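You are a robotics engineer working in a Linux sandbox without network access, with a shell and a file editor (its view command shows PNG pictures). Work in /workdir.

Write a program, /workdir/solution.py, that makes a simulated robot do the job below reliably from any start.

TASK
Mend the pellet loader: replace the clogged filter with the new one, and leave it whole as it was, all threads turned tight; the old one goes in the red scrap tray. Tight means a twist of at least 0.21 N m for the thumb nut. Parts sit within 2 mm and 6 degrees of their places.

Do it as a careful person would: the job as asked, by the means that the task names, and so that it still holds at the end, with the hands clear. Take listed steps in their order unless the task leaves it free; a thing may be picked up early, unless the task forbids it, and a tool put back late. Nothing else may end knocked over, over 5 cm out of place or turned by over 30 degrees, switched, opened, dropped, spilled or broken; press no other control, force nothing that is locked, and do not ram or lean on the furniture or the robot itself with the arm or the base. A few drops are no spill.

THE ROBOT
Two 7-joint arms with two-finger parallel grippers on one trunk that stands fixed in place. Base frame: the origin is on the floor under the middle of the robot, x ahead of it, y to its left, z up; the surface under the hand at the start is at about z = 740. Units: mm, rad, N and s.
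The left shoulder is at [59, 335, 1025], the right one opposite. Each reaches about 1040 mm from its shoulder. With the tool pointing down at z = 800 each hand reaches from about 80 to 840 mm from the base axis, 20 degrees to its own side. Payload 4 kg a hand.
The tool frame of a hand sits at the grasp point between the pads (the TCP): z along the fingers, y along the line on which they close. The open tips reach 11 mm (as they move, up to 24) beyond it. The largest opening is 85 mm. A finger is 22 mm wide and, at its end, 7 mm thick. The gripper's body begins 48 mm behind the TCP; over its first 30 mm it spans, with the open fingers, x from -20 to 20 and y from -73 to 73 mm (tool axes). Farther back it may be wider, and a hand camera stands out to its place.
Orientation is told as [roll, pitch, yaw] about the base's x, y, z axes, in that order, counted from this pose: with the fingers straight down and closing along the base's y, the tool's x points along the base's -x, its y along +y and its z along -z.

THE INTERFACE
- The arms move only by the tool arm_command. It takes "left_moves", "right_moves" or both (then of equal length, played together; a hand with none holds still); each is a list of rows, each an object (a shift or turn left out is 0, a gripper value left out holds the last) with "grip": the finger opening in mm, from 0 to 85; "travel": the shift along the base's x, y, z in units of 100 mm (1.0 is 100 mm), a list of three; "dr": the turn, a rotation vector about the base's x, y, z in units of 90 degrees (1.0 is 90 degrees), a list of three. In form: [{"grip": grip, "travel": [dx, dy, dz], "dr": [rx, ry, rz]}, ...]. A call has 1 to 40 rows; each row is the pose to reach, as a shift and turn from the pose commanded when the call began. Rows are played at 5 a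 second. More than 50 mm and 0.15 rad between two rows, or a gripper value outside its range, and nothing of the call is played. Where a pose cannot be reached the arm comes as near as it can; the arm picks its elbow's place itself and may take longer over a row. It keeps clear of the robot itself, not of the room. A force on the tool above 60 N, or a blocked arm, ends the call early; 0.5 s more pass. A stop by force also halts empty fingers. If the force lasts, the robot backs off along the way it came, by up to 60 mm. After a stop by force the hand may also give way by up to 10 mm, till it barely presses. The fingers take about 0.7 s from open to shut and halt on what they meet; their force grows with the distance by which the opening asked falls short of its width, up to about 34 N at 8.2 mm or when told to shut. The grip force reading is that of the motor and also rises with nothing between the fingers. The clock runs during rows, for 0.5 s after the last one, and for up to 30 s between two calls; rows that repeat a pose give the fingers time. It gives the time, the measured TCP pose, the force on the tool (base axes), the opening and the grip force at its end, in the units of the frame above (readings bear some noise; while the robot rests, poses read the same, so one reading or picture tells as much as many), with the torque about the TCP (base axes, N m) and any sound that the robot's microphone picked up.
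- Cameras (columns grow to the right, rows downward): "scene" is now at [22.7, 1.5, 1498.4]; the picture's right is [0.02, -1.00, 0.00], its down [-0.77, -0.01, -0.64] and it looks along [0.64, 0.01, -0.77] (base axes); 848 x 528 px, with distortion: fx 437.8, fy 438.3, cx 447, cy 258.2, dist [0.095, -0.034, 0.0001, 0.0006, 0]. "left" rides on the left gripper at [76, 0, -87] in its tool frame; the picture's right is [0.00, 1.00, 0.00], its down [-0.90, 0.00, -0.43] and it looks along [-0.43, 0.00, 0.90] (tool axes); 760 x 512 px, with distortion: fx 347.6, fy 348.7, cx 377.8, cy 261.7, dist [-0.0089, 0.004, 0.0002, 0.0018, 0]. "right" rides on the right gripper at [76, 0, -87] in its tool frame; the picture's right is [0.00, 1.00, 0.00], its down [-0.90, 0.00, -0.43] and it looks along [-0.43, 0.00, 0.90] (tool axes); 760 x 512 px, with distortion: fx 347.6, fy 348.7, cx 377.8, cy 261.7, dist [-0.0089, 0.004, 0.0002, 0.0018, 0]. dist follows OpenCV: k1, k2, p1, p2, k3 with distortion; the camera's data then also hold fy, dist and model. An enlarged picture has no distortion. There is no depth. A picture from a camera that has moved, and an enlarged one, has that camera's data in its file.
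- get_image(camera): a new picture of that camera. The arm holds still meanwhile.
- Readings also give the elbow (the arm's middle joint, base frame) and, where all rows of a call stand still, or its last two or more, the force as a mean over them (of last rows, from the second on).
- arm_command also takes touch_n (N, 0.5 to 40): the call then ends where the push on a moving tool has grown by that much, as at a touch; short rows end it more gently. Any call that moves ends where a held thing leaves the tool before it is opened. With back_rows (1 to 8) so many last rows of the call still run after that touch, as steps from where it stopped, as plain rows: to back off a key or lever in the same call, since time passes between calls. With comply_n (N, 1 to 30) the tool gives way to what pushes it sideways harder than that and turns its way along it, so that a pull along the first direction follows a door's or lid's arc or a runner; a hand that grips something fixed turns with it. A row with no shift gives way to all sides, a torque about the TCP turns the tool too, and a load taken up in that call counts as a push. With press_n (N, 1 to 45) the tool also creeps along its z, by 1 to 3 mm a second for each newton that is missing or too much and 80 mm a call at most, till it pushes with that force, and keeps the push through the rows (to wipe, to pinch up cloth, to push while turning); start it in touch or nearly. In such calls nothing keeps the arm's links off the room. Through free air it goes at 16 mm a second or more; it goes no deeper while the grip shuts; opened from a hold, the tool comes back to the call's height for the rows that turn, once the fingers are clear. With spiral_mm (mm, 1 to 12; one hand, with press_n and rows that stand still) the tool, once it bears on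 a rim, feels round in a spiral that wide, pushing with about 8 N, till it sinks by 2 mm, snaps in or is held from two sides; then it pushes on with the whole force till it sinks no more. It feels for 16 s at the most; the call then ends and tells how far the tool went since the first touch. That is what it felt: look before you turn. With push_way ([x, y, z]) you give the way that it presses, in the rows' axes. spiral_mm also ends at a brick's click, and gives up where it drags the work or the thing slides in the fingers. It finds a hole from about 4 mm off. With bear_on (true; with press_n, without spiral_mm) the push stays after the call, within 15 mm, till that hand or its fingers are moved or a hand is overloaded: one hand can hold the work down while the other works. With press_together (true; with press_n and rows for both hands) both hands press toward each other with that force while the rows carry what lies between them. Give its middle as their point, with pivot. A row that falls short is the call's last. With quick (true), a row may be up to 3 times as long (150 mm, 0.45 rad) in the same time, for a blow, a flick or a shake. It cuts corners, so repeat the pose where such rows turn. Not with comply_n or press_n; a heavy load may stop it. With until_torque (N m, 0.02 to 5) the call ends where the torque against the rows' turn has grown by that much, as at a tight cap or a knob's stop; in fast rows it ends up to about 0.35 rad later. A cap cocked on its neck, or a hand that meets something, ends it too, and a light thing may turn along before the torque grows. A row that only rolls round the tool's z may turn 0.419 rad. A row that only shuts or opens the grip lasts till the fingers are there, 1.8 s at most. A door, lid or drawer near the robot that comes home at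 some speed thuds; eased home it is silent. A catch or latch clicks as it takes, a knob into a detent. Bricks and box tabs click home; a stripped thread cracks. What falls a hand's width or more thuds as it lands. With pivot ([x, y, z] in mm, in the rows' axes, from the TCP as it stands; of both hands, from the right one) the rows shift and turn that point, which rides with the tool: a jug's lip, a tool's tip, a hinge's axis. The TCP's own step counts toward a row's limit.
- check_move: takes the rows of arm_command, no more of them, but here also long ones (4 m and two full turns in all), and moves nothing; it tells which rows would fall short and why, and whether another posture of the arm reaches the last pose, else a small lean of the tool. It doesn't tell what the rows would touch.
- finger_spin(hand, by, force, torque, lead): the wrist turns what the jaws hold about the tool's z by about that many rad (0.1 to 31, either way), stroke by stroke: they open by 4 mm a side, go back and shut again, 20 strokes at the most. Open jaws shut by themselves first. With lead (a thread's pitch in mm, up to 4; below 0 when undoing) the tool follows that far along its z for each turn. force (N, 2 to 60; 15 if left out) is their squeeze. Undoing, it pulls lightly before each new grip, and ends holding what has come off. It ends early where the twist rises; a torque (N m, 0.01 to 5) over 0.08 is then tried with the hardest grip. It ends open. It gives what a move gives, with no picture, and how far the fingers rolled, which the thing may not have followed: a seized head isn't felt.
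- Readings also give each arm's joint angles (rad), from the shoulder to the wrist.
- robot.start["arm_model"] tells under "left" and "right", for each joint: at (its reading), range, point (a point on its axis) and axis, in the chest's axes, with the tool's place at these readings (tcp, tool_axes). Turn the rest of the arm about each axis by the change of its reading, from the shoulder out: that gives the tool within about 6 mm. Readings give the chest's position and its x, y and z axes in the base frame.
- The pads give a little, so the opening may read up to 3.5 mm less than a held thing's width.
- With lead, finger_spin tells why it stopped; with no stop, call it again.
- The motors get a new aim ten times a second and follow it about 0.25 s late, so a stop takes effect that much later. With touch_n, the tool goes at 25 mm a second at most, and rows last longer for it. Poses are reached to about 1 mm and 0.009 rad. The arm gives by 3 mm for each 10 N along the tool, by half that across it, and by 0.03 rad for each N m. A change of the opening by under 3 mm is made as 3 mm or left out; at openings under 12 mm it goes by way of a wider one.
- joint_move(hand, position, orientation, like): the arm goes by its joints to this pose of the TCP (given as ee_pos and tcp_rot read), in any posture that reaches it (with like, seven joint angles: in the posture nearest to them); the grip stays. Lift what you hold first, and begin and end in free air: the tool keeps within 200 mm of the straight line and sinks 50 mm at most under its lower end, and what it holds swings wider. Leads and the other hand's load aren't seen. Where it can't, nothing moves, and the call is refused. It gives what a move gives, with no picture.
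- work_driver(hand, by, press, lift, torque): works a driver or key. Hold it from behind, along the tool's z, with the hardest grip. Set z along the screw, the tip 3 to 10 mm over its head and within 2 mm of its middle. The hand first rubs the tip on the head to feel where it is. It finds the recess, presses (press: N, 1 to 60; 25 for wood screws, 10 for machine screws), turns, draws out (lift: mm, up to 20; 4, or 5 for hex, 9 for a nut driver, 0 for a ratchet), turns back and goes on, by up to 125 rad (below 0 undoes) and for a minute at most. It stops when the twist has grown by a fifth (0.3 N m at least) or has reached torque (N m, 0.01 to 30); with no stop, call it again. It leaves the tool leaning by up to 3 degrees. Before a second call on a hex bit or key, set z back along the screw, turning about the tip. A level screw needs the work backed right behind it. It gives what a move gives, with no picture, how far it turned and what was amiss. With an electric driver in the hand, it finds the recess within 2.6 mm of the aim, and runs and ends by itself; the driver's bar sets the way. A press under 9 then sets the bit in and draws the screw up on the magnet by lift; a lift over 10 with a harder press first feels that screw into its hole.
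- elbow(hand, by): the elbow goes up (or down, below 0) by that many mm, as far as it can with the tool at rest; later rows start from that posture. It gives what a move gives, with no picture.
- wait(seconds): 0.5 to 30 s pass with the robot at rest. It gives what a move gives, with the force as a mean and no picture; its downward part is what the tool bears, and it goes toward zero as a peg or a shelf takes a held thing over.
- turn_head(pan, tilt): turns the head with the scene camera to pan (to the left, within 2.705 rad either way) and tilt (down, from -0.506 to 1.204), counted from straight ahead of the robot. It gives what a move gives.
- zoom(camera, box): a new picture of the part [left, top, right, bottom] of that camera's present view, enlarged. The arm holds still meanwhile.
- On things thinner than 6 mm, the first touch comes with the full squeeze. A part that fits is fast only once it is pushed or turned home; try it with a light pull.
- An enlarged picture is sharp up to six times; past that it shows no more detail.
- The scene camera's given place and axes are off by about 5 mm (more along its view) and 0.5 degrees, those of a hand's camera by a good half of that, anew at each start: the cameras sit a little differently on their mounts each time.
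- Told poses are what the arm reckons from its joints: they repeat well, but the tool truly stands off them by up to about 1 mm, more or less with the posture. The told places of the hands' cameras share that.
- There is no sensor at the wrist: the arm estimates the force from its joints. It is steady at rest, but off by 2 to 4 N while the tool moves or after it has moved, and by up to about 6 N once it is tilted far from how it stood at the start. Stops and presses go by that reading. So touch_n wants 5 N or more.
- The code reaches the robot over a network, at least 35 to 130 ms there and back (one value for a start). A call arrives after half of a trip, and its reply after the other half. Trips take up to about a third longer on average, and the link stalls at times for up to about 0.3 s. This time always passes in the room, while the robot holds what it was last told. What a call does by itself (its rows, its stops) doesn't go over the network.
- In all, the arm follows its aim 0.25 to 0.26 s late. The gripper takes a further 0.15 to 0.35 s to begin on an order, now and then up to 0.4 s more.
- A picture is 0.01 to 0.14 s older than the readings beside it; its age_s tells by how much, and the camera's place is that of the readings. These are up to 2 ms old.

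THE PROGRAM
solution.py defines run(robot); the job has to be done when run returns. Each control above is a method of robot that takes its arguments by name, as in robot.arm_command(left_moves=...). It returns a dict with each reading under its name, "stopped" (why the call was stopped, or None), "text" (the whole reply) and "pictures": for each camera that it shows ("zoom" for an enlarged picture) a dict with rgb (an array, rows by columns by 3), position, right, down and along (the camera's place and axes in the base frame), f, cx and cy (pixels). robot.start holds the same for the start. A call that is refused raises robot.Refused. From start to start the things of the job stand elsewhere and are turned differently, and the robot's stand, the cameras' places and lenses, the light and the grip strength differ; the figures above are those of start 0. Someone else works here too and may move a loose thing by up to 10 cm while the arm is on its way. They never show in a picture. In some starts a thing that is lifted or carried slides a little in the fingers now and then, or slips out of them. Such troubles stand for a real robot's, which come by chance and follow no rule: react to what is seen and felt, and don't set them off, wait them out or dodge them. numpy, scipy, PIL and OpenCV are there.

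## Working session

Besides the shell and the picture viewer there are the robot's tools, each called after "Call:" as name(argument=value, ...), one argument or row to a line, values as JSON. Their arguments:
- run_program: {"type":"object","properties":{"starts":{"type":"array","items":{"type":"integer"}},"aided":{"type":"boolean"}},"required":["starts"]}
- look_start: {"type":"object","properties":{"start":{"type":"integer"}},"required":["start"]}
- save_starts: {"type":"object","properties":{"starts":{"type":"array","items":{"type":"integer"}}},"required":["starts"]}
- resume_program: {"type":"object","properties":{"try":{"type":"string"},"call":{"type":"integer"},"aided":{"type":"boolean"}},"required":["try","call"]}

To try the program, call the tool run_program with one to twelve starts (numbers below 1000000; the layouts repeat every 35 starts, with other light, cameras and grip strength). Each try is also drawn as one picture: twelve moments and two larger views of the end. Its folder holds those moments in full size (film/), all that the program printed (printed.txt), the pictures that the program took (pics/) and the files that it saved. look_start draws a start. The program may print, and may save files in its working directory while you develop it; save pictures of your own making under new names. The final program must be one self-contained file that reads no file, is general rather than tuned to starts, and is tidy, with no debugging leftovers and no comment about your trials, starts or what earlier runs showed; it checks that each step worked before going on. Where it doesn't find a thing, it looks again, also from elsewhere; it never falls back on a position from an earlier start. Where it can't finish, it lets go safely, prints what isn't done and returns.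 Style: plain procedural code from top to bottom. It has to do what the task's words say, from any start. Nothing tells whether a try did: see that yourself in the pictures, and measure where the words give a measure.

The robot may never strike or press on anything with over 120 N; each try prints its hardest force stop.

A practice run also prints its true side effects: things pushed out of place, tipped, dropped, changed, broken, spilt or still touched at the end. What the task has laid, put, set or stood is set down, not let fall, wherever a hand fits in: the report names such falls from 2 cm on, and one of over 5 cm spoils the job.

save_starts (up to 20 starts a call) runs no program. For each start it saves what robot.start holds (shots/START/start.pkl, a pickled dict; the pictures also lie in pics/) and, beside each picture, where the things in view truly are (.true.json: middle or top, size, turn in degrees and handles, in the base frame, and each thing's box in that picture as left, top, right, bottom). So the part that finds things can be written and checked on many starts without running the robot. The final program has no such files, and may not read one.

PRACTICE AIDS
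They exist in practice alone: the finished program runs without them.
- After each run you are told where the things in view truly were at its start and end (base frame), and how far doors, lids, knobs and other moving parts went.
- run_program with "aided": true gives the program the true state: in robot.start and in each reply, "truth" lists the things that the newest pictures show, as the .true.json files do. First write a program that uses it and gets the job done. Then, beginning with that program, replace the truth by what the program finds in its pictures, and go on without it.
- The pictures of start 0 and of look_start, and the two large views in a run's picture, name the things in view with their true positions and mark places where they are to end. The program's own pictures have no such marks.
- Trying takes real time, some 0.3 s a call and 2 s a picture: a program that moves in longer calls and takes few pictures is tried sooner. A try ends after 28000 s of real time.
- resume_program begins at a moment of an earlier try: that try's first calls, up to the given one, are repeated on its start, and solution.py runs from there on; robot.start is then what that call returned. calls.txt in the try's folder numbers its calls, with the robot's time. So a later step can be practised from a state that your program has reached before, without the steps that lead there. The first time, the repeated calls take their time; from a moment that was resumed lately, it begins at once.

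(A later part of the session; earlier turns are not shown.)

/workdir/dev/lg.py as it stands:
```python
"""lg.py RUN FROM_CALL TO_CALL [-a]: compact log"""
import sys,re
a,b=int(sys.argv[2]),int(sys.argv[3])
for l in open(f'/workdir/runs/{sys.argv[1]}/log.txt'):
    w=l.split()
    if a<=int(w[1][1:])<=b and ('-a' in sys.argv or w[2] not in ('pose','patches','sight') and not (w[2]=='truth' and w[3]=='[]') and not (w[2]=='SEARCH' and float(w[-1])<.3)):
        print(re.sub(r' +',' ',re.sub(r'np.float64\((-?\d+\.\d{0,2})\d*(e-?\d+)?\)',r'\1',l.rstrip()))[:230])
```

```bash
cd /workdir; cp -r src src_031; grep -h -A1 " DROP " runs/031*/log.txt | grep -v "^--" | cut -c1-140 | paste - - | sed -E 's/ +/ /g' | awk '{ $1=""; print }' | cut -c1-210; echo; n=$(grep "DROP nut 3" runs/031_start155/log.txt | awk '{print substr($2,2)}'); python3 dev/lg.py 031_start155 $n 430 | cut -c1-300
```

```text
 #139 DROP nut 3 [580.88 40.4 776.01] r 170.285 261.3 #143 truth [('thumb nut', [582.0, 40.0, 749.0], 740.0, 165.0, 0)] hand [580.87 40.72 820.4 -0.5 -0. ]
 #354 DROP nut 2 [660.95 242.3 847.04] r 104.590 585.3 #358 truth [('thumb nut', [680.0, 230.0, 755.0], 734.0, 153.0, 90)] hand [666.09 230.67 891. -0.92 -0. ]
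 #104 DROP nut 2 [535.6 208.55 776.02] r 164.780 189.0 #108 truth [] hand [530.6 211. 818.6 -0.24 0. ]
 #212 DROP lid [430.3 150.84 776. ] r 235.372 416.1 #216 truth [('housing lid', [441.0, 152.0, 771.0], 740.0, -90.0, 0)] hand [430.95 150.88 857.2 -0.36 0. ]
 #296 DROP cover [664.62 187.97 838.96] r 87.232 568.9 #300 truth [] hand [664.72 170.68 892.9 0.09 0.01]
 #150 DROP lid [448.58 101.67 776.11] r 211.611 297.5 #154 truth [] hand [429.24 101.95 857.7 -0.37 0.01]
 #186 DROP cover [653.66 209.55 838.99] r 108.074 365.5 #190 truth [] hand [652.46 227.78 878.4 -0.37 0. ]
 #245 DROP old filter [602.83 -19.1 846.97] r 133.695 488.2 #249 truth [] hand [595.39 -36.28 919.63 0.62 0.2 ]
 #247 DROP nut 1 [733.54 192.48 827.32] r 118.237 417.1 #251 truth [('thumb nut', [737.0, 184.0, 749.0], 740.0, -46.0, 0)] hand [734.34 176.93 876.38 -0.07 0.15]
 #378 DROP nut 3 [604.38 5.8 847.02] r 109.300 630.8 #382 truth [('thumb nut', [618.0, 30.0, 752.0], 732.0, -140.0, 42)] hand [608.8 13.35 890.9 0.78 -0. ]
 #156 DROP lid [370.1 -80.75 776.34] r 300.942 290.7 #160 truth [('housing lid', [391.0, -86.0, 771.0], 740.0, -88.0, 0)] hand [370.96 -80.86 860.2 -0.5 0.11]
 #203 DROP cover [650.18 219.39 776. ] r 220.227 392.9 #207 truth [('filter cover', [649.0, 231.0, 755.0], 740.0, -106.0, 0)] hand [651.33 219.48 831.5 -0.5 0. ]
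 #260 DROP new filter [557.66 27.54 832.05] r 106.312 491.4 #264 truth [] hand [573.09 23.58 920.19 -0.53 0.1 ]
 #172 DROP cover [538.24 113.81 804.05] r 123.966 304.5 #176 truth [] hand [528.24 114.26 831.1 -0.37 -0.01]
 #133 DROP nut 3 [615.47 39.01 837.04] r 119.151 236.7 #137 truth [('thumb nut', [615.0, 33.0, 749.0], 740.0, -139.0, 0)] hand [614.86 33.81 874. 0.77 0.01]
 #218 DROP new filter [634.94 127.85 846.86] r 32.790 377.8 #222 truth [] hand [647.22 139.39 929.3 -0.32 0.01]
 #362 DROP nut 2 [619.25 219.15 845. ] r 80.063 610.4 #366 truth [('thumb nut', [620.0, 220.0, 841.0], 832.0, -122.0, 0)] hand [619.62 218.46 887.8 -1.04 0.01]
 #190 DROP new filter [593.83 -16.02 832.12] r 68.410 341.6 #194 truth [] hand [607.94 -12.24 919.39 -0.5 0.1 ]
 #270 DROP cover [644.31 4.43 843. ] r 16.731 495.1 #274 truth [('new filter', [660.0, 0.0, 790.0], 754.0, -129.0, 0), ('filter cover', [660.0, 0.0, 833.0], 818.0, -87.0, 0)] hand [66
 #449 DROP nut 3 [620.84 -69.61 847. ] r 79.881 813.1 #453 truth [('thumb nut', [620.0, -69.0, 841.0], 832.0, 169.0, 0)] hand [621.26 -70.37 887.8 -2.02 0. ]
 #99 DROP nut 2 [588.93 182.27 840.78] r 110.413 173.9 #103 truth [('thumb nut', [592.0, 192.0, 749.0], 740.0, -51.0, 0)] hand [583.27 183.85 884.7 1.14 0. ]
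 #193 DROP cover [653.34 205.69 838.88] r 108.100 343.3 #197 truth [] hand [652.91 223.71 878.5 -0.37 0.01]
 #272 DROP new filter [682.96 -1.46 832.12] r 101.877 489.3 #276 truth [] hand [679.89 15.17 920.88 -0.69 0.29]
 #162 DROP cover [649.89 380.64 776.03] r 180.306 295.3 #166 truth [('filter cover', [666.0, 375.0, 755.0], 740.0, -91.0, 0)] hand [650.78 380.68 831.9 -0.21 0.01]
 #199 DROP old filter [671.7 86.79 832.12] r 114.431 368.9 #203 truth [] hand [674.36 67.51 904.82 0.56 0.46]
 #181 DROP old filter [619.87 60.72 847.1 ] r 98.251 314.7 #185 truth [] hand [612.15 42.1 934.07 0.5 0.28]
 #268 DROP new filter [659.41 150.66 843. ] r 0.000 492.6 #272 truth [('new filter', [660.0, 150.0, 790.0], 754.0, -36.0, 0)] hand [659.25 149.14 931.07 -0.29 0.34]
 #303 DROP cover [597.68 157.97 838. ] r 62.161 559.3 #307 truth [('filter cover', [618.0, 157.0, 781.0], 741.0, -105.0, 103)] hand [612.85 154.15 893.6 -0.83 0. ]
 #103 DROP nut 2 [661.43 302.03 824.04] r 158.294 197.7 #107 truth [('thumb nut', [662.0, 306.0, 749.0], 740.0, 61.0, 0)] hand [661.16 308.63 866.6 0.26 0.01]
 #351 DROP nut 3 [669.05 81.77 847.04] r 80.253 607.7 #355 truth [('thumb nut', [670.0, 81.0, 841.0], 832.0, -107.0, 0)] hand [669.29 81.22 886.9 1.04 0.01]

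 628.8 #378 TEXT ['heard: thud'] [609.3 13.25 860.1 0.78 -0. ] [-1.7 0.6 -1.8] 38.4
 628.8 #378 DROP nut 3 [604.38 5.8 847.02] r 109.300
 630.8 #382 truth [('thumb nut', [618.0, 30.0, 752.0], 732.0, -140.0, 42)] hand [608.8 13.35 890.9 0.78 -0. ]
 630.8 #382 LANDED nut 3 ([618.0, 30.0, 752.0], [732.0, 772.0], 'tilt', 42, 'moved', 28)
 630.8 #382 STEP fasten ('nut 3',) 1
 641.9 #392 SEARCH nut 3 [619.38 26.8 752. ] [618.06 27.72 749. ] 0.000 0.463
 641.9 #392 RIGHTING nut 3 left (1.04, 0.62, array([ 0., 0., 13.]), 29.5)
 661.6 #394 truth [('thumb nut', [618.0, 30.0, 752.0], 732.0, -140.0, 42)] hand [618.05 27.26 797.62 1.04 0.62]
 670.7 #401 truth [('thumb nut', [618.0, 30.0, 752.0], 732.0, -140.0, 42)] hand [617.67 26.91 949.58 -0.49 0.39]
 672.7 #403 SEARCH nut 3 [618.06 27.72 752. ] [618.86 30.65 752.7 ] 48.701 0.482
 672.7 #403 RIGHTING nut 3 left (-1.99, -0.55, array([ 0., 0., 13.]), 29.5)
 690.5 #405 truth [('thumb nut', [618.0, 30.0, 752.0], 732.0, -140.0, 42)] hand [617.72 26.92 800.31 -1.99 -0.56]
 690.5 #405 seen nut 3 [622.51 37.08 746.76] 0.195 0.679
 692.9 #407 truth [('thumb nut', [618.0, 30.0, 752.0], 732.0, -140.0, 42)] hand [617.59 27.23 755.11 -1.99 -0.56]
 692.9 #407 between nut 3 [0.64 1.06 0. ] [-0.62 -1.07 -0.23 0.01 -0.01] -0.800 0.479
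 697.5 #409 TEXT ['stopped in row 5 (left hand): the arm was blocked (hand on something outside); the commanded pose is now the measured one'] [614.57 24.52 811.26 -2.02 -0.56] [ 2.6 0.4 -5.1] 29.2
 697.5 #409 STEP fasten ('nut 3',) 2
 699.2 #410 TEXT ['stopped in row 3 (left hand): the arm was blocked (hand on something outside); the commanded pose is now the measured one'] [614.52 24.85 811.76 -2.05 -0.57] [ 3.3 -0.2 -6.8] 29.2
 699.2 #410 STEP fasten ('nut 3',) 3
 701.0 #411 TEXT ['stopped in row 3 (left hand): the arm was blocked (hand on something outside); the commanded pose is now the measured one'] [614.19 25.16 812.7 -2.08 -0.59] [ 3.3 0.3 -6.7] 29.2
 701.0 #411 STEP fasten ('nut 3',) 4
 703.0 #412 TEXT ['stopped in row 4 (left hand): the arm was blocked (hand on something outside); the commanded pose is now the measured one'] [614.39 25.3 813.42 -2.1 -0.6 ] [ 4.3 -0.5 -6.3] 29.2
 703.0 #412 STEP fasten ('nut 3',) 5
 703.0 #412 STEP empty_hands () 0
 704.8 #413 TEXT ['stopped in row 3 (left hand): the arm was blocked (hand on something outside); the commanded pose is now the measured one'] [614.95 25.65 814.54 -2.12 -0.61] [ 4.1 1. -6.2] 29.2
 704.8 #413 STEP empty_hands () 1
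 706.6 #414 TEXT ['stopped in row 3 (left hand): the arm was blocked (hand on something outside); the commanded pose is now the measured one'] [616.79 25.49 821.55 -2.13 -0.61] [ 3.8 -1.6 -4.2] 24.8
 706.6 #414 STEP empty_hands () 2
 707.6 #415 TEXT ['stopped in row 1 (left hand): the held thing left the tool; the commanded pose is now the measured one'] [616.83 25.49 821.63 -2.12 -0.61] [ 0.9 -1.2 -2.4] 24.8
 707.6 #415 STEP empty_hands () 3
 709.1 #416 TEXT ['stopped in row 2 (left hand): the arm was blocked (hand on something outside); the commanded pose is now the measured one'] [616.87 25.67 821.9 -2.12 -0.61] [ 3. -2.2 -2.8] 24.8
 709.1 #416 STEP empty_hands () 4
 710.7 #417 TEXT ['stopped in row 2 (left hand): the arm was blocked (hand on something outside); the commanded pose is now the measured one'] [617.09 25.66 822.49 -2.13 -0.62] [ 3.5 -0.8 -5. ] 24.8
 710.7 #417 STEP empty_hands () 5
 712.3 #418 TEXT ['stopped in row 2 (left hand): the arm was blocked (hand on something outside); the commanded pose is now the measured one'] [617.13 25.7 822.83 -2.13 -0.62] [ 4. -0.4 -5.2] 24.8
 712.3 #419 END
```

View /workdir/runs/031_start155/film.png

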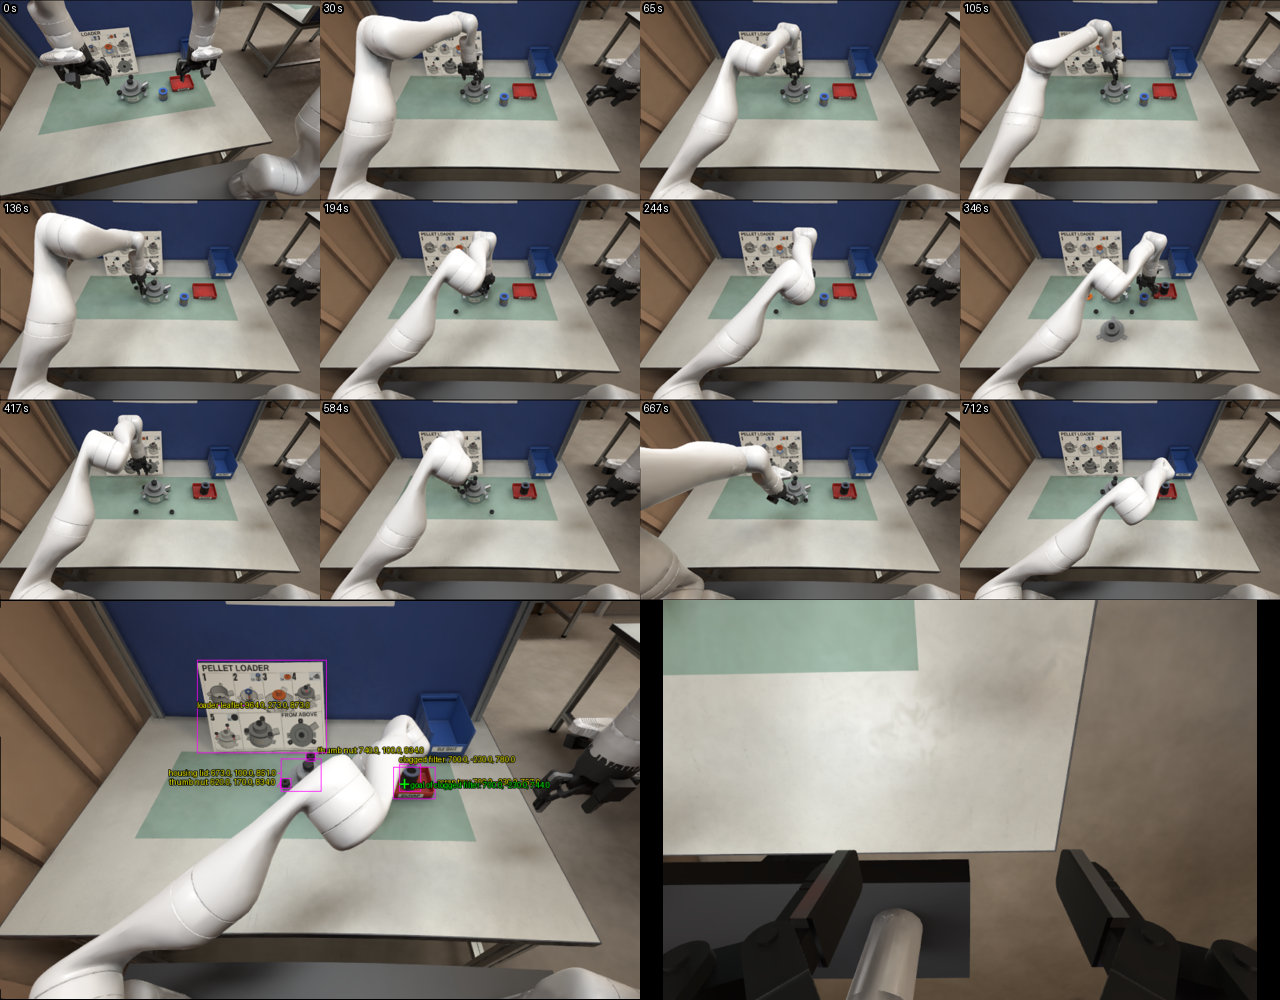

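```bash
cd /workdir && ls && wc -l src/*.py
```

```text
dev
pics
runs
shots
solution.py
src
src_019
src_021
src_023
src_026
src_030
src_031
start0
tab.py
  178 src/a_head.py
  224 src/b_motion.py
  372 src/c_vision.py
  195 src/d_look.py
  636 src/e_task.py
 1605 total
```

```bash
cd /workdir && cat src/a_head.py src/b_motion.py
```

```text
"""Changes the filter of the pellet loader.

The thumb nuts, the lid and the filter cover come off and are parked on the table, the clogged
filter goes into the scrap tray, the new one goes in, and everything is put back and tightened.

A hand's state is [x, y, z, heading, tilt]: the pinch point between the pads, the direction in
which its camera stands out, and how far the fingers lean that way. A thing's pose is the middle
of its foot ("at") and its rotation ("rot"). Units: mm, rad, N.
"""
import cv2
import numpy as np
from scipy.spatial.transform import Rotation

TABLE = 740.0
FRONT, BACK = 425.0, 170.0      # the table is free this far before and behind the loader's middle
SIDE = 500.0                    # a wrist this far to its left is still clear of the wall
UP = np.array([0.0, 0.0, 1.0])
DOWN = np.diag([-1.0, 1.0, -1.0])

SHOULDER = {"left": np.array([60.0, 330.0, 1025.0]), "right": np.array([60.0, -330.0, 1025.0])}
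UPPER_ARM, FOREARM = 421.0, 314.0
REACH = 712.0           # shoulder to wrist, with the elbow still a little bent
WRIST = 326.0           # wrist to pinch point
PINCH = 16.7            # pinch point beyond the TCP

STUD_CIRCLE = 80.0
STUD_ANGLES = np.radians([0, 120, 240])
STUD_TOP = TABLE + 95
THREAD = 7.5            # how far a nut rises before it is free
RISE_PER_RAD = 1.25 / (2 * np.pi)
TIGHT = 0.21            # N m
SEEN = 0.38             # least match of an outline that counts as the thing
NUTS = ["nut 1", "nut 2", "nut 3"]


def toward(angle):
    return np.stack([np.cos(angle), np.sin(angle), 0 * angle], -1)


def circle_of(angles, distance, *size):
    return [(distance * np.cos(angle), distance * np.sin(angle), *size) for angle in angles]


TRAY_CORNERS = np.array([(75, -60), (75, 60), (-75, 60), (-75, -60), (75, -60)])
TRAY_SIDES = list(zip(TRAY_CORNERS, TRAY_CORNERS[1:]))
TRAY_FLOOR = TABLE + 4

# hold: height of the pinch point over the foot; seat: height of the foot in the loader; entry: height of the foot
# as it meets spigot, bore or stud; rests: how far its axis can lean when it lies on the table;
# solids: cylinders along its axis (x, y, radius, bottom, top).
FILTER = dict(height=72, width=55, hold=57, seat=TABLE + 14, entry=TABLE + 27, rests=(0, np.pi / 2),
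              solids=[(0, 0, 28, 0, 72)])
PARTS = {
    "nut": dict(height=18, width=29.5, hold=13, seat=TABLE + 85, entry=STUD_TOP, rests=(0, 0.85, np.pi / 2, np.pi),
                solids=[(0, 0, 9, 0, 7), (0, 0, 14.5, 7, 18)]),
    "lid": dict(height=63, width=34, hold=52, seat=TABLE + 80, entry=STUD_TOP, rests=(0, 2.32, np.pi),
                solids=[(0, 0, 68, 0, 5), (0, 0, 38, 5, 37), (0, 0, 17, 37, 61)]
                + circle_of(STUD_ANGLES, STUD_CIRCLE, 18, 0, 5)),
    "cover": dict(height=29, width=22, hold=24, seat=TABLE + 78, entry=TABLE + 86, rests=(0, 1.05, 2.39, np.pi),
                  solids=[(0, 0, 14, 0, 8), (0, 0, 28, 8, 12.5), (0, 0, 11, 12.5, 29)]),
    "old filter": FILTER,
    "new filter": FILTER,
    "tray": dict(height=35, solids=[(-18, 0, 57, 0, 4), (18, 0, 57, 0, 4)]
                 + [(*(0.97 * point), 5, 0, 35) for a, b in TRAY_SIDES for point in np.linspace(a, b, 14, endpoint=False)]),
    "housing": dict(solids=[(0, 0, 14, 0, 27), (45, -78, 22, 0, 65), (56, -97, 22, 0, 65)]
                    + circle_of(np.radians(np.arange(0, 360, 12)), 66, 6, 0, 80)
                    + circle_of(STUD_ANGLES, STUD_CIRCLE, 18, 0, 80) + circle_of(STUD_ANGLES, STUD_CIRCLE, 4, 80, 95)),
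}

world = {}      # the robot, its last reply and the state of each hand
things = {}     # where everything is believed to be
homes = {}      # where each part belongs


class Setback(Exception):
    """A step did not work, and may be tried again."""


def turn(vector):
    return Rotation.from_rotvec(vector).as_matrix()


def wrap(angle, period=2 * np.pi):
    return (angle + period / 2) % period - period / 2


def yaw_of(rot):
    return np.arctan2(rot[1, 0], rot[0, 0])


def apart(a, b):
    return np.linalg.norm(np.asarray(a)[..., :2] - np.asarray(b)[..., :2], axis=-1)


def thing_at(kind, at, yaw=0.0):
    return {"kind": kind, "at": np.array(at, float), "rot": turn(UP * yaw)}


def on_axis(thing, height):
    return thing["at"] + height * thing["rot"][:, 2]


def lean_of(thing):
    return np.arccos(np.clip(thing["rot"][2, 2], -1, 1))


def upright(thing):
    return lean_of(thing) < 0.1


def overturned(thing):
    return thing["kind"] == "lid" and lean_of(thing) > 1.5


def turned(thing, vector, pivot):
    return dict(thing, at=pivot + turn(vector) @ (thing["at"] - pivot), rot=turn(vector) @ thing["rot"])


def tool_axes(state):
    return Rotation.from_euler("yz", [state[4], state[3] + np.pi]).as_matrix() @ DOWN


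def gripper_boxes(width):
    """Fingers, links, body, wrist and camera as boxes (low corner, high corner) in tool axes from the pinch point."""
    half = width / 2
    tip = np.sqrt(57.5 ** 2 - (half - 5.5) ** 2) - 33 - PINCH
    side = [((-11, half, tip - 10), (11, half + 8, tip)),
            ((-12, half, tip - 40), (12, half + 14, tip - 10)),
            ((-15, half, tip - 60), (15, half + 32, tip - 40)),
            ((-20, min(half, 25), -93), (20, min(half + 36, 73), tip - 60))]
    other = [((a[0], -b[1], a[2]), (b[0], -a[1], b[2])) for a, b in side]
    return np.array(side + other + [((-20, -40, -93), (20, 40, -65)), ((-45, -45, -250), (45, 45, -93)),
                                    ((55, -20, -140), (100, 20, -93))], float)


def bounds(thing):
    """Upright cylinders (x, y, radius, top, bottom) round the solids of a thing."""
    x, y, radius, bottom, top = np.transpose(PARTS[thing["kind"]]["solids"])
    middle = thing["at"] + np.column_stack([x, y, (bottom + top) / 2]) @ thing["rot"].T
    sine, cosine, half = np.sin(lean_of(thing)), abs(thing["rot"][2, 2]), (top - bottom) / 2
    wide = np.maximum(np.hypot(radius, sine * half), sine * half + cosine * radius)
    high = cosine * half + sine * radius
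    return np.column_stack([middle[:, :2], wide, middle[:, 2] + high, middle[:, 2] - high])


def lowest(thing):
    return bounds(thing)[:, 4].min()


def obstacles(*without, stray=0):
    """The bounds of everything known; a filter that stands loose gets wider by stray."""
    rows = [np.zeros((0, 5))]
    for name, thing in things.items():
        if name not in without:
            rows.append(bounds(thing) + [0, 0, stray * ("filter" in name and thing["at"][2] < TABLE + 8), 0, 0])
    return np.vstack(rows)


def in_tray(place, inset=0):
    return (np.abs((place - things["tray"]["at"]) @ things["tray"]["rot"])[:2] < TRAY_CORNERS[1] - inset).all()


def on_table(place):
    return -FRONT < place[0] - things["housing"]["at"][0] < BACK + 60 and apart(place, (0, 0)) > 270


def floor_at(place):
    return TRAY_FLOOR if in_tray(place) else TABLE


def taken_up(point, cylinders):
    level, height = gaps(point[None], cylinders)
    return bool(((level < 3) & (height < 5) & (point[2] > cylinders[:, 4] - 5)).any())


def gaps(points, cylinders):
    """For each point and each cylinder: the level gap between them and the point's height over its top."""
    return apart(points[:, None], cylinders) - cylinders[:, 2], points[:, 2:] - cylinders[:, 3]


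# ---------------------------------------------------------------- moving

def reading(hand, name):
    return np.array(world["reply"][f"{hand}_{name}"], float)


def outward(hand, place):
    return np.arctan2(place[1] - SHOULDER[hand][1], place[0] - SHOULDER[hand][0])


def in_reach(hand, state, reach=REACH):
    wrist = state[:3] - WRIST * tool_axes(state)[:, 2]
    return 330 < np.linalg.norm(wrist - SHOULDER[hand]) < reach and max(wrist[1], state[1] - 80) < world["side"]


def handy(hand, state):
    """Whether the state is in reach with the joints of the wrist well within their ranges."""
    if not in_reach(hand, state):
        return False
    way = state[:3] - WRIST * tool_axes(state)[:, 2] - SHOULDER[hand]
    length, side = np.linalg.norm(way), toward(np.arctan2(way[0], -way[1]))
    forearm = turn(side * np.arccos((FOREARM ** 2 + length ** 2 - UPPER_ARM ** 2) / (2 * FOREARM * length))) @ way / length
    first, bend, last = Rotation.from_matrix([np.cross(side, forearm), side, forearm] @ tool_axes(state)).as_euler("ZYZ")
    return abs(first) < 1.9 and 0.45 < bend < 1.9 and abs(wrap(last + np.pi)) < 2.5


def raised(state, by):
    return state + [0, 0, by, 0, 0]


def tool_pose(hand):
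    """The pinch point and the tool's axes as measured."""
    axes = Rotation.from_euler("xyz", reading(hand, "tcp_rot")).as_matrix() @ DOWN
    return reading(hand, "ee_pos") + PINCH * axes[:, 2], axes


def measured(hand):
    point, axes = tool_pose(hand)
    out = outward(hand, point)
    return np.array([*point, out + wrap(np.arctan2(axes[0, 1], -axes[1, 1]) - out), np.arcsin(axes[2, 0])])


def take_measured(hand):
    """Takes the measured pose as the commanded one, as it is in free air and after a stop."""
    world[hand].update(state=measured(hand), aim=tool_pose(hand))


def play(hand, states, grip=None, quick=False):
    """Leads the hand through these states, one row each; a hand that leans to one side is first set level."""
    arm = world[hand]
    roll = Rotation.from_matrix(arm["aim"][1] @ tool_axes(arm["state"]).T).as_rotvec()
    levelling = int(np.linalg.norm(roll) / 0.04)
    states = [arm["state"]] * levelling + states
    for first in range(0, len(states), 40):
        point, axes = arm["aim"]
        rows, spin = [], np.zeros(3)
        for index, state in enumerate(states[first:first + 40], first + 1):
            new = turn(roll * max(0, 1 - index / (levelling + 1))) @ tool_axes(state)
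            short = Rotation.from_matrix(new @ axes.T).as_rotvec()
            long = short * (1 - 2 * np.pi / (np.linalg.norm(short) + 1e-9))
            spin = long if np.linalg.norm(long - spin) < np.linalg.norm(short - spin) else short
            shift = state[:3] - point - PINCH * (new[:, 2] - axes[:, 2])
            rows.append({"travel": (shift / 100).tolist(), "dr": (spin / (np.pi / 2)).tolist()})
            arm.update(state=np.array(state), aim=(state[:3].copy(), new))
        if grip is not None:
            rows[0]["grip"] = float(grip)
        world["reply"] = world["robot"].arm_command(**{hand + "_moves": rows}, quick=quick)
        remark(hand)  #D
        stopped = world["reply"]["stopped"]
        if stopped:
            take_measured(hand)
        if arm["held"] and reading(hand, "grip_width") < arm["held"]["width"] / 2:
            name = put_away(hand)
            things[name]["lost"] = True
            raise Setback(f"the {name} slipped out of the fingers")
        if stopped:
            raise Setback(stopped)


def line(start, goal, step=40.0, spin=0.14):
    count = max(1, int(np.ceil(max(np.linalg.norm((goal - start)[:3]) / step, np.linalg.norm((goal - start)[3:]) / spin))))
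    return [start + (goal - start) * k / count for k in range(1, count + 1)]


def move(hand, goal, step=40.0, grip=None):
    play(hand, line(world[hand]["state"], goal, step), grip)


def set_grip(hand, width):
    play(hand, [world[hand]["state"]], width)


def miss(hand, goal):
    """How far the hand is from a state, with turns counted as the way of its camera."""
    return np.linalg.norm((measured(hand) - goal) * [1, 1, 1, 80, 80])


def settle(hand, goal):
    """In free air: gives the hand time to come to the goal, and tells whether it did; if not, notes where it is."""
    for _ in range(2):
        if miss(hand, goal) < 2:
            return True
        log("settle", measured(hand) - goal, reading(hand, "joint angles"))  #D
        play(hand, [goal] * 4)
    take_measured(hand)
    return False


def body_points(width, held=None):
    """Points on a hand and on what it holds, in tool axes from the pinch point."""
    parts = [np.stack(np.meshgrid(*[np.linspace(a, b, 2 + int((b - a) / 16)) for a, b in zip(low, high)]), -1).reshape(-1, 3)
             for low, high in gripper_boxes(width)]
    for x, y, radius, bottom, top in PARTS[held["kind"]]["solids"] if held else []:
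        for share, z in ((0.4, bottom), (1, bottom), (1, top)):
            points = [x, y, z] + share * radius * toward(np.radians(np.arange(0, 360, 15)))
            parts.append(held["at"] + points @ held["rot"].T)
    return np.vstack(parts)


def room_round(state, body, cylinders):
    """The level gap, up to 16 mm, that the hand's body leaves to these cylinders; below zero where it does not fit."""
    points = state[:3] + body @ tool_axes(state).T
    level, height = gaps(points, cylinders[apart(cylinders, state) < 350])
    return level[height < 1.5].min(initial=16) if points[:, 2].min() > TABLE + 0.5 else -1


def cross(hand, goal, grip=None):
    """Leads the hand to the goal, over whatever lies between; a load goes no higher than it has to."""
    arm = world[hand]
    start, held = arm["state"], arm["held"]
    step, margin, over = (20, 14, 12) if held else (40, 22, 15)
    body = body_points(max(reading(hand, "grip_width"), grip or 0), held)
    cylinders = obstacles(held["name"] if held else None, stray=100 * (apart(start, goal) > 30))
    way = np.array([start] + line(start, goal, step))
    for state in way[1:-1] if held else []:
        state[2] = TABLE
    for state in way:
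        points = state[:3] + body @ tool_axes(state).T
        level, height = gaps(points, cylinders)
        state[2] += max(0, TABLE + 36 - points[:, 2].min(), over - height[level < margin].min(initial=over))
    z = np.pad(way[:, 2], 1, "edge")
    z = np.max([z[:-2], z[1:-1], z[2:]], 0)
    way[:, 2] = np.minimum(np.maximum.accumulate(z), np.maximum.accumulate(z[::-1])[::-1])
    if way[0, 2] > start[2] + 3:
        move(hand, way[0], 1.2 * step)
    corners = [arm["state"], *way[1:], way[-1]]
    rows = [state for a, b in zip(corners, corners[1:]) for state in line(a, b, 44, 0.141)]
    play(hand, rows + line(way[-1], goal, step) + [goal], grip)
    if not settle(hand, goal) and miss(hand, goal) < 30:
        move(hand, goal)
        settle(hand, goal)


def rest_state(hand):
    return np.array([400, 1.35 * SHOULDER[hand][1], TABLE + 260, 0, 0])


def unfold(hand):
    """Draws the hand up and brings the arm aside by its joints, into a posture that leaves the wrist room to turn."""
    state, now = rest_state(hand), world[hand]["state"]
    if now[2] < state[2] - 30:
        move(hand, raised(now, state[2] - now[2]))
    axes = tool_axes(state)
    try:
        world["reply"] = world["robot"].joint_move(
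            hand=hand, position=(state[:3] - PINCH * axes[:, 2]).tolist(),
            orientation=Rotation.from_matrix(axes @ DOWN).as_euler("xyz").tolist(), like=[0, 0.3, 0, 1.5, 0, 1.3, 0])
    except world["robot"].Refused:
        take_measured(hand)
        cross(hand, state)
    take_measured(hand)


def travel(hand, goal, grip=None):
    """Takes the hand to the goal; where the arm's posture keeps it off, it sets out anew from its rest."""
    for _ in range(2):
        cross(hand, goal, grip)
        if miss(hand, goal) < 10:
            return
        log("TEXT unfolding", goal, measured(hand), reading(hand, "joint angles"))  #D
        unfold(hand)
    raise Setback(f"the {hand} hand does not get there")


def use(hand):
    """Gets the other arm out of this one's way."""
    other = "right" if hand == "left" else "left"
    if apart(world[other]["state"], rest_state(other)) > 30:
        travel(other, rest_state(other))


def held_pose(hand):
    point, axes = tool_pose(hand)
    held = world[hand]["held"]
    return dict(held, at=point + axes @ held["at"], rot=axes @ held["rot"])


def hold(hand, name, thing):
    """Notes that the hand holds this thing, in this pose."""
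    point, axes = tool_pose(hand)
    world[hand]["held"] = dict(kind=thing["kind"], name=name, at=(thing["at"] - point) @ axes, rot=axes.T @ thing["rot"],
                               width=reading(hand, "grip_width"))


def put_away(hand):
    """Notes that what the hand held stays where it is now."""
    pose = held_pose(hand)
    things[pose["name"]] = thing_at(pose["kind"], pose["at"], yaw_of(pose["rot"])) if upright(pose) else pose
    world[hand]["held"] = None
    return pose["name"]


def upright_tilt(held):
    return np.arctan2(held["rot"][0, 2], -held["rot"][2, 2])


def carrying_state(hand, foot, heading):
    """The state in which the held thing stands upright with its foot at this point."""
    held = world[hand]["held"]
    state = np.array([*foot, heading, upright_tilt(held)])
    state[:3] -= tool_axes(state) @ held["at"]
    return state
```

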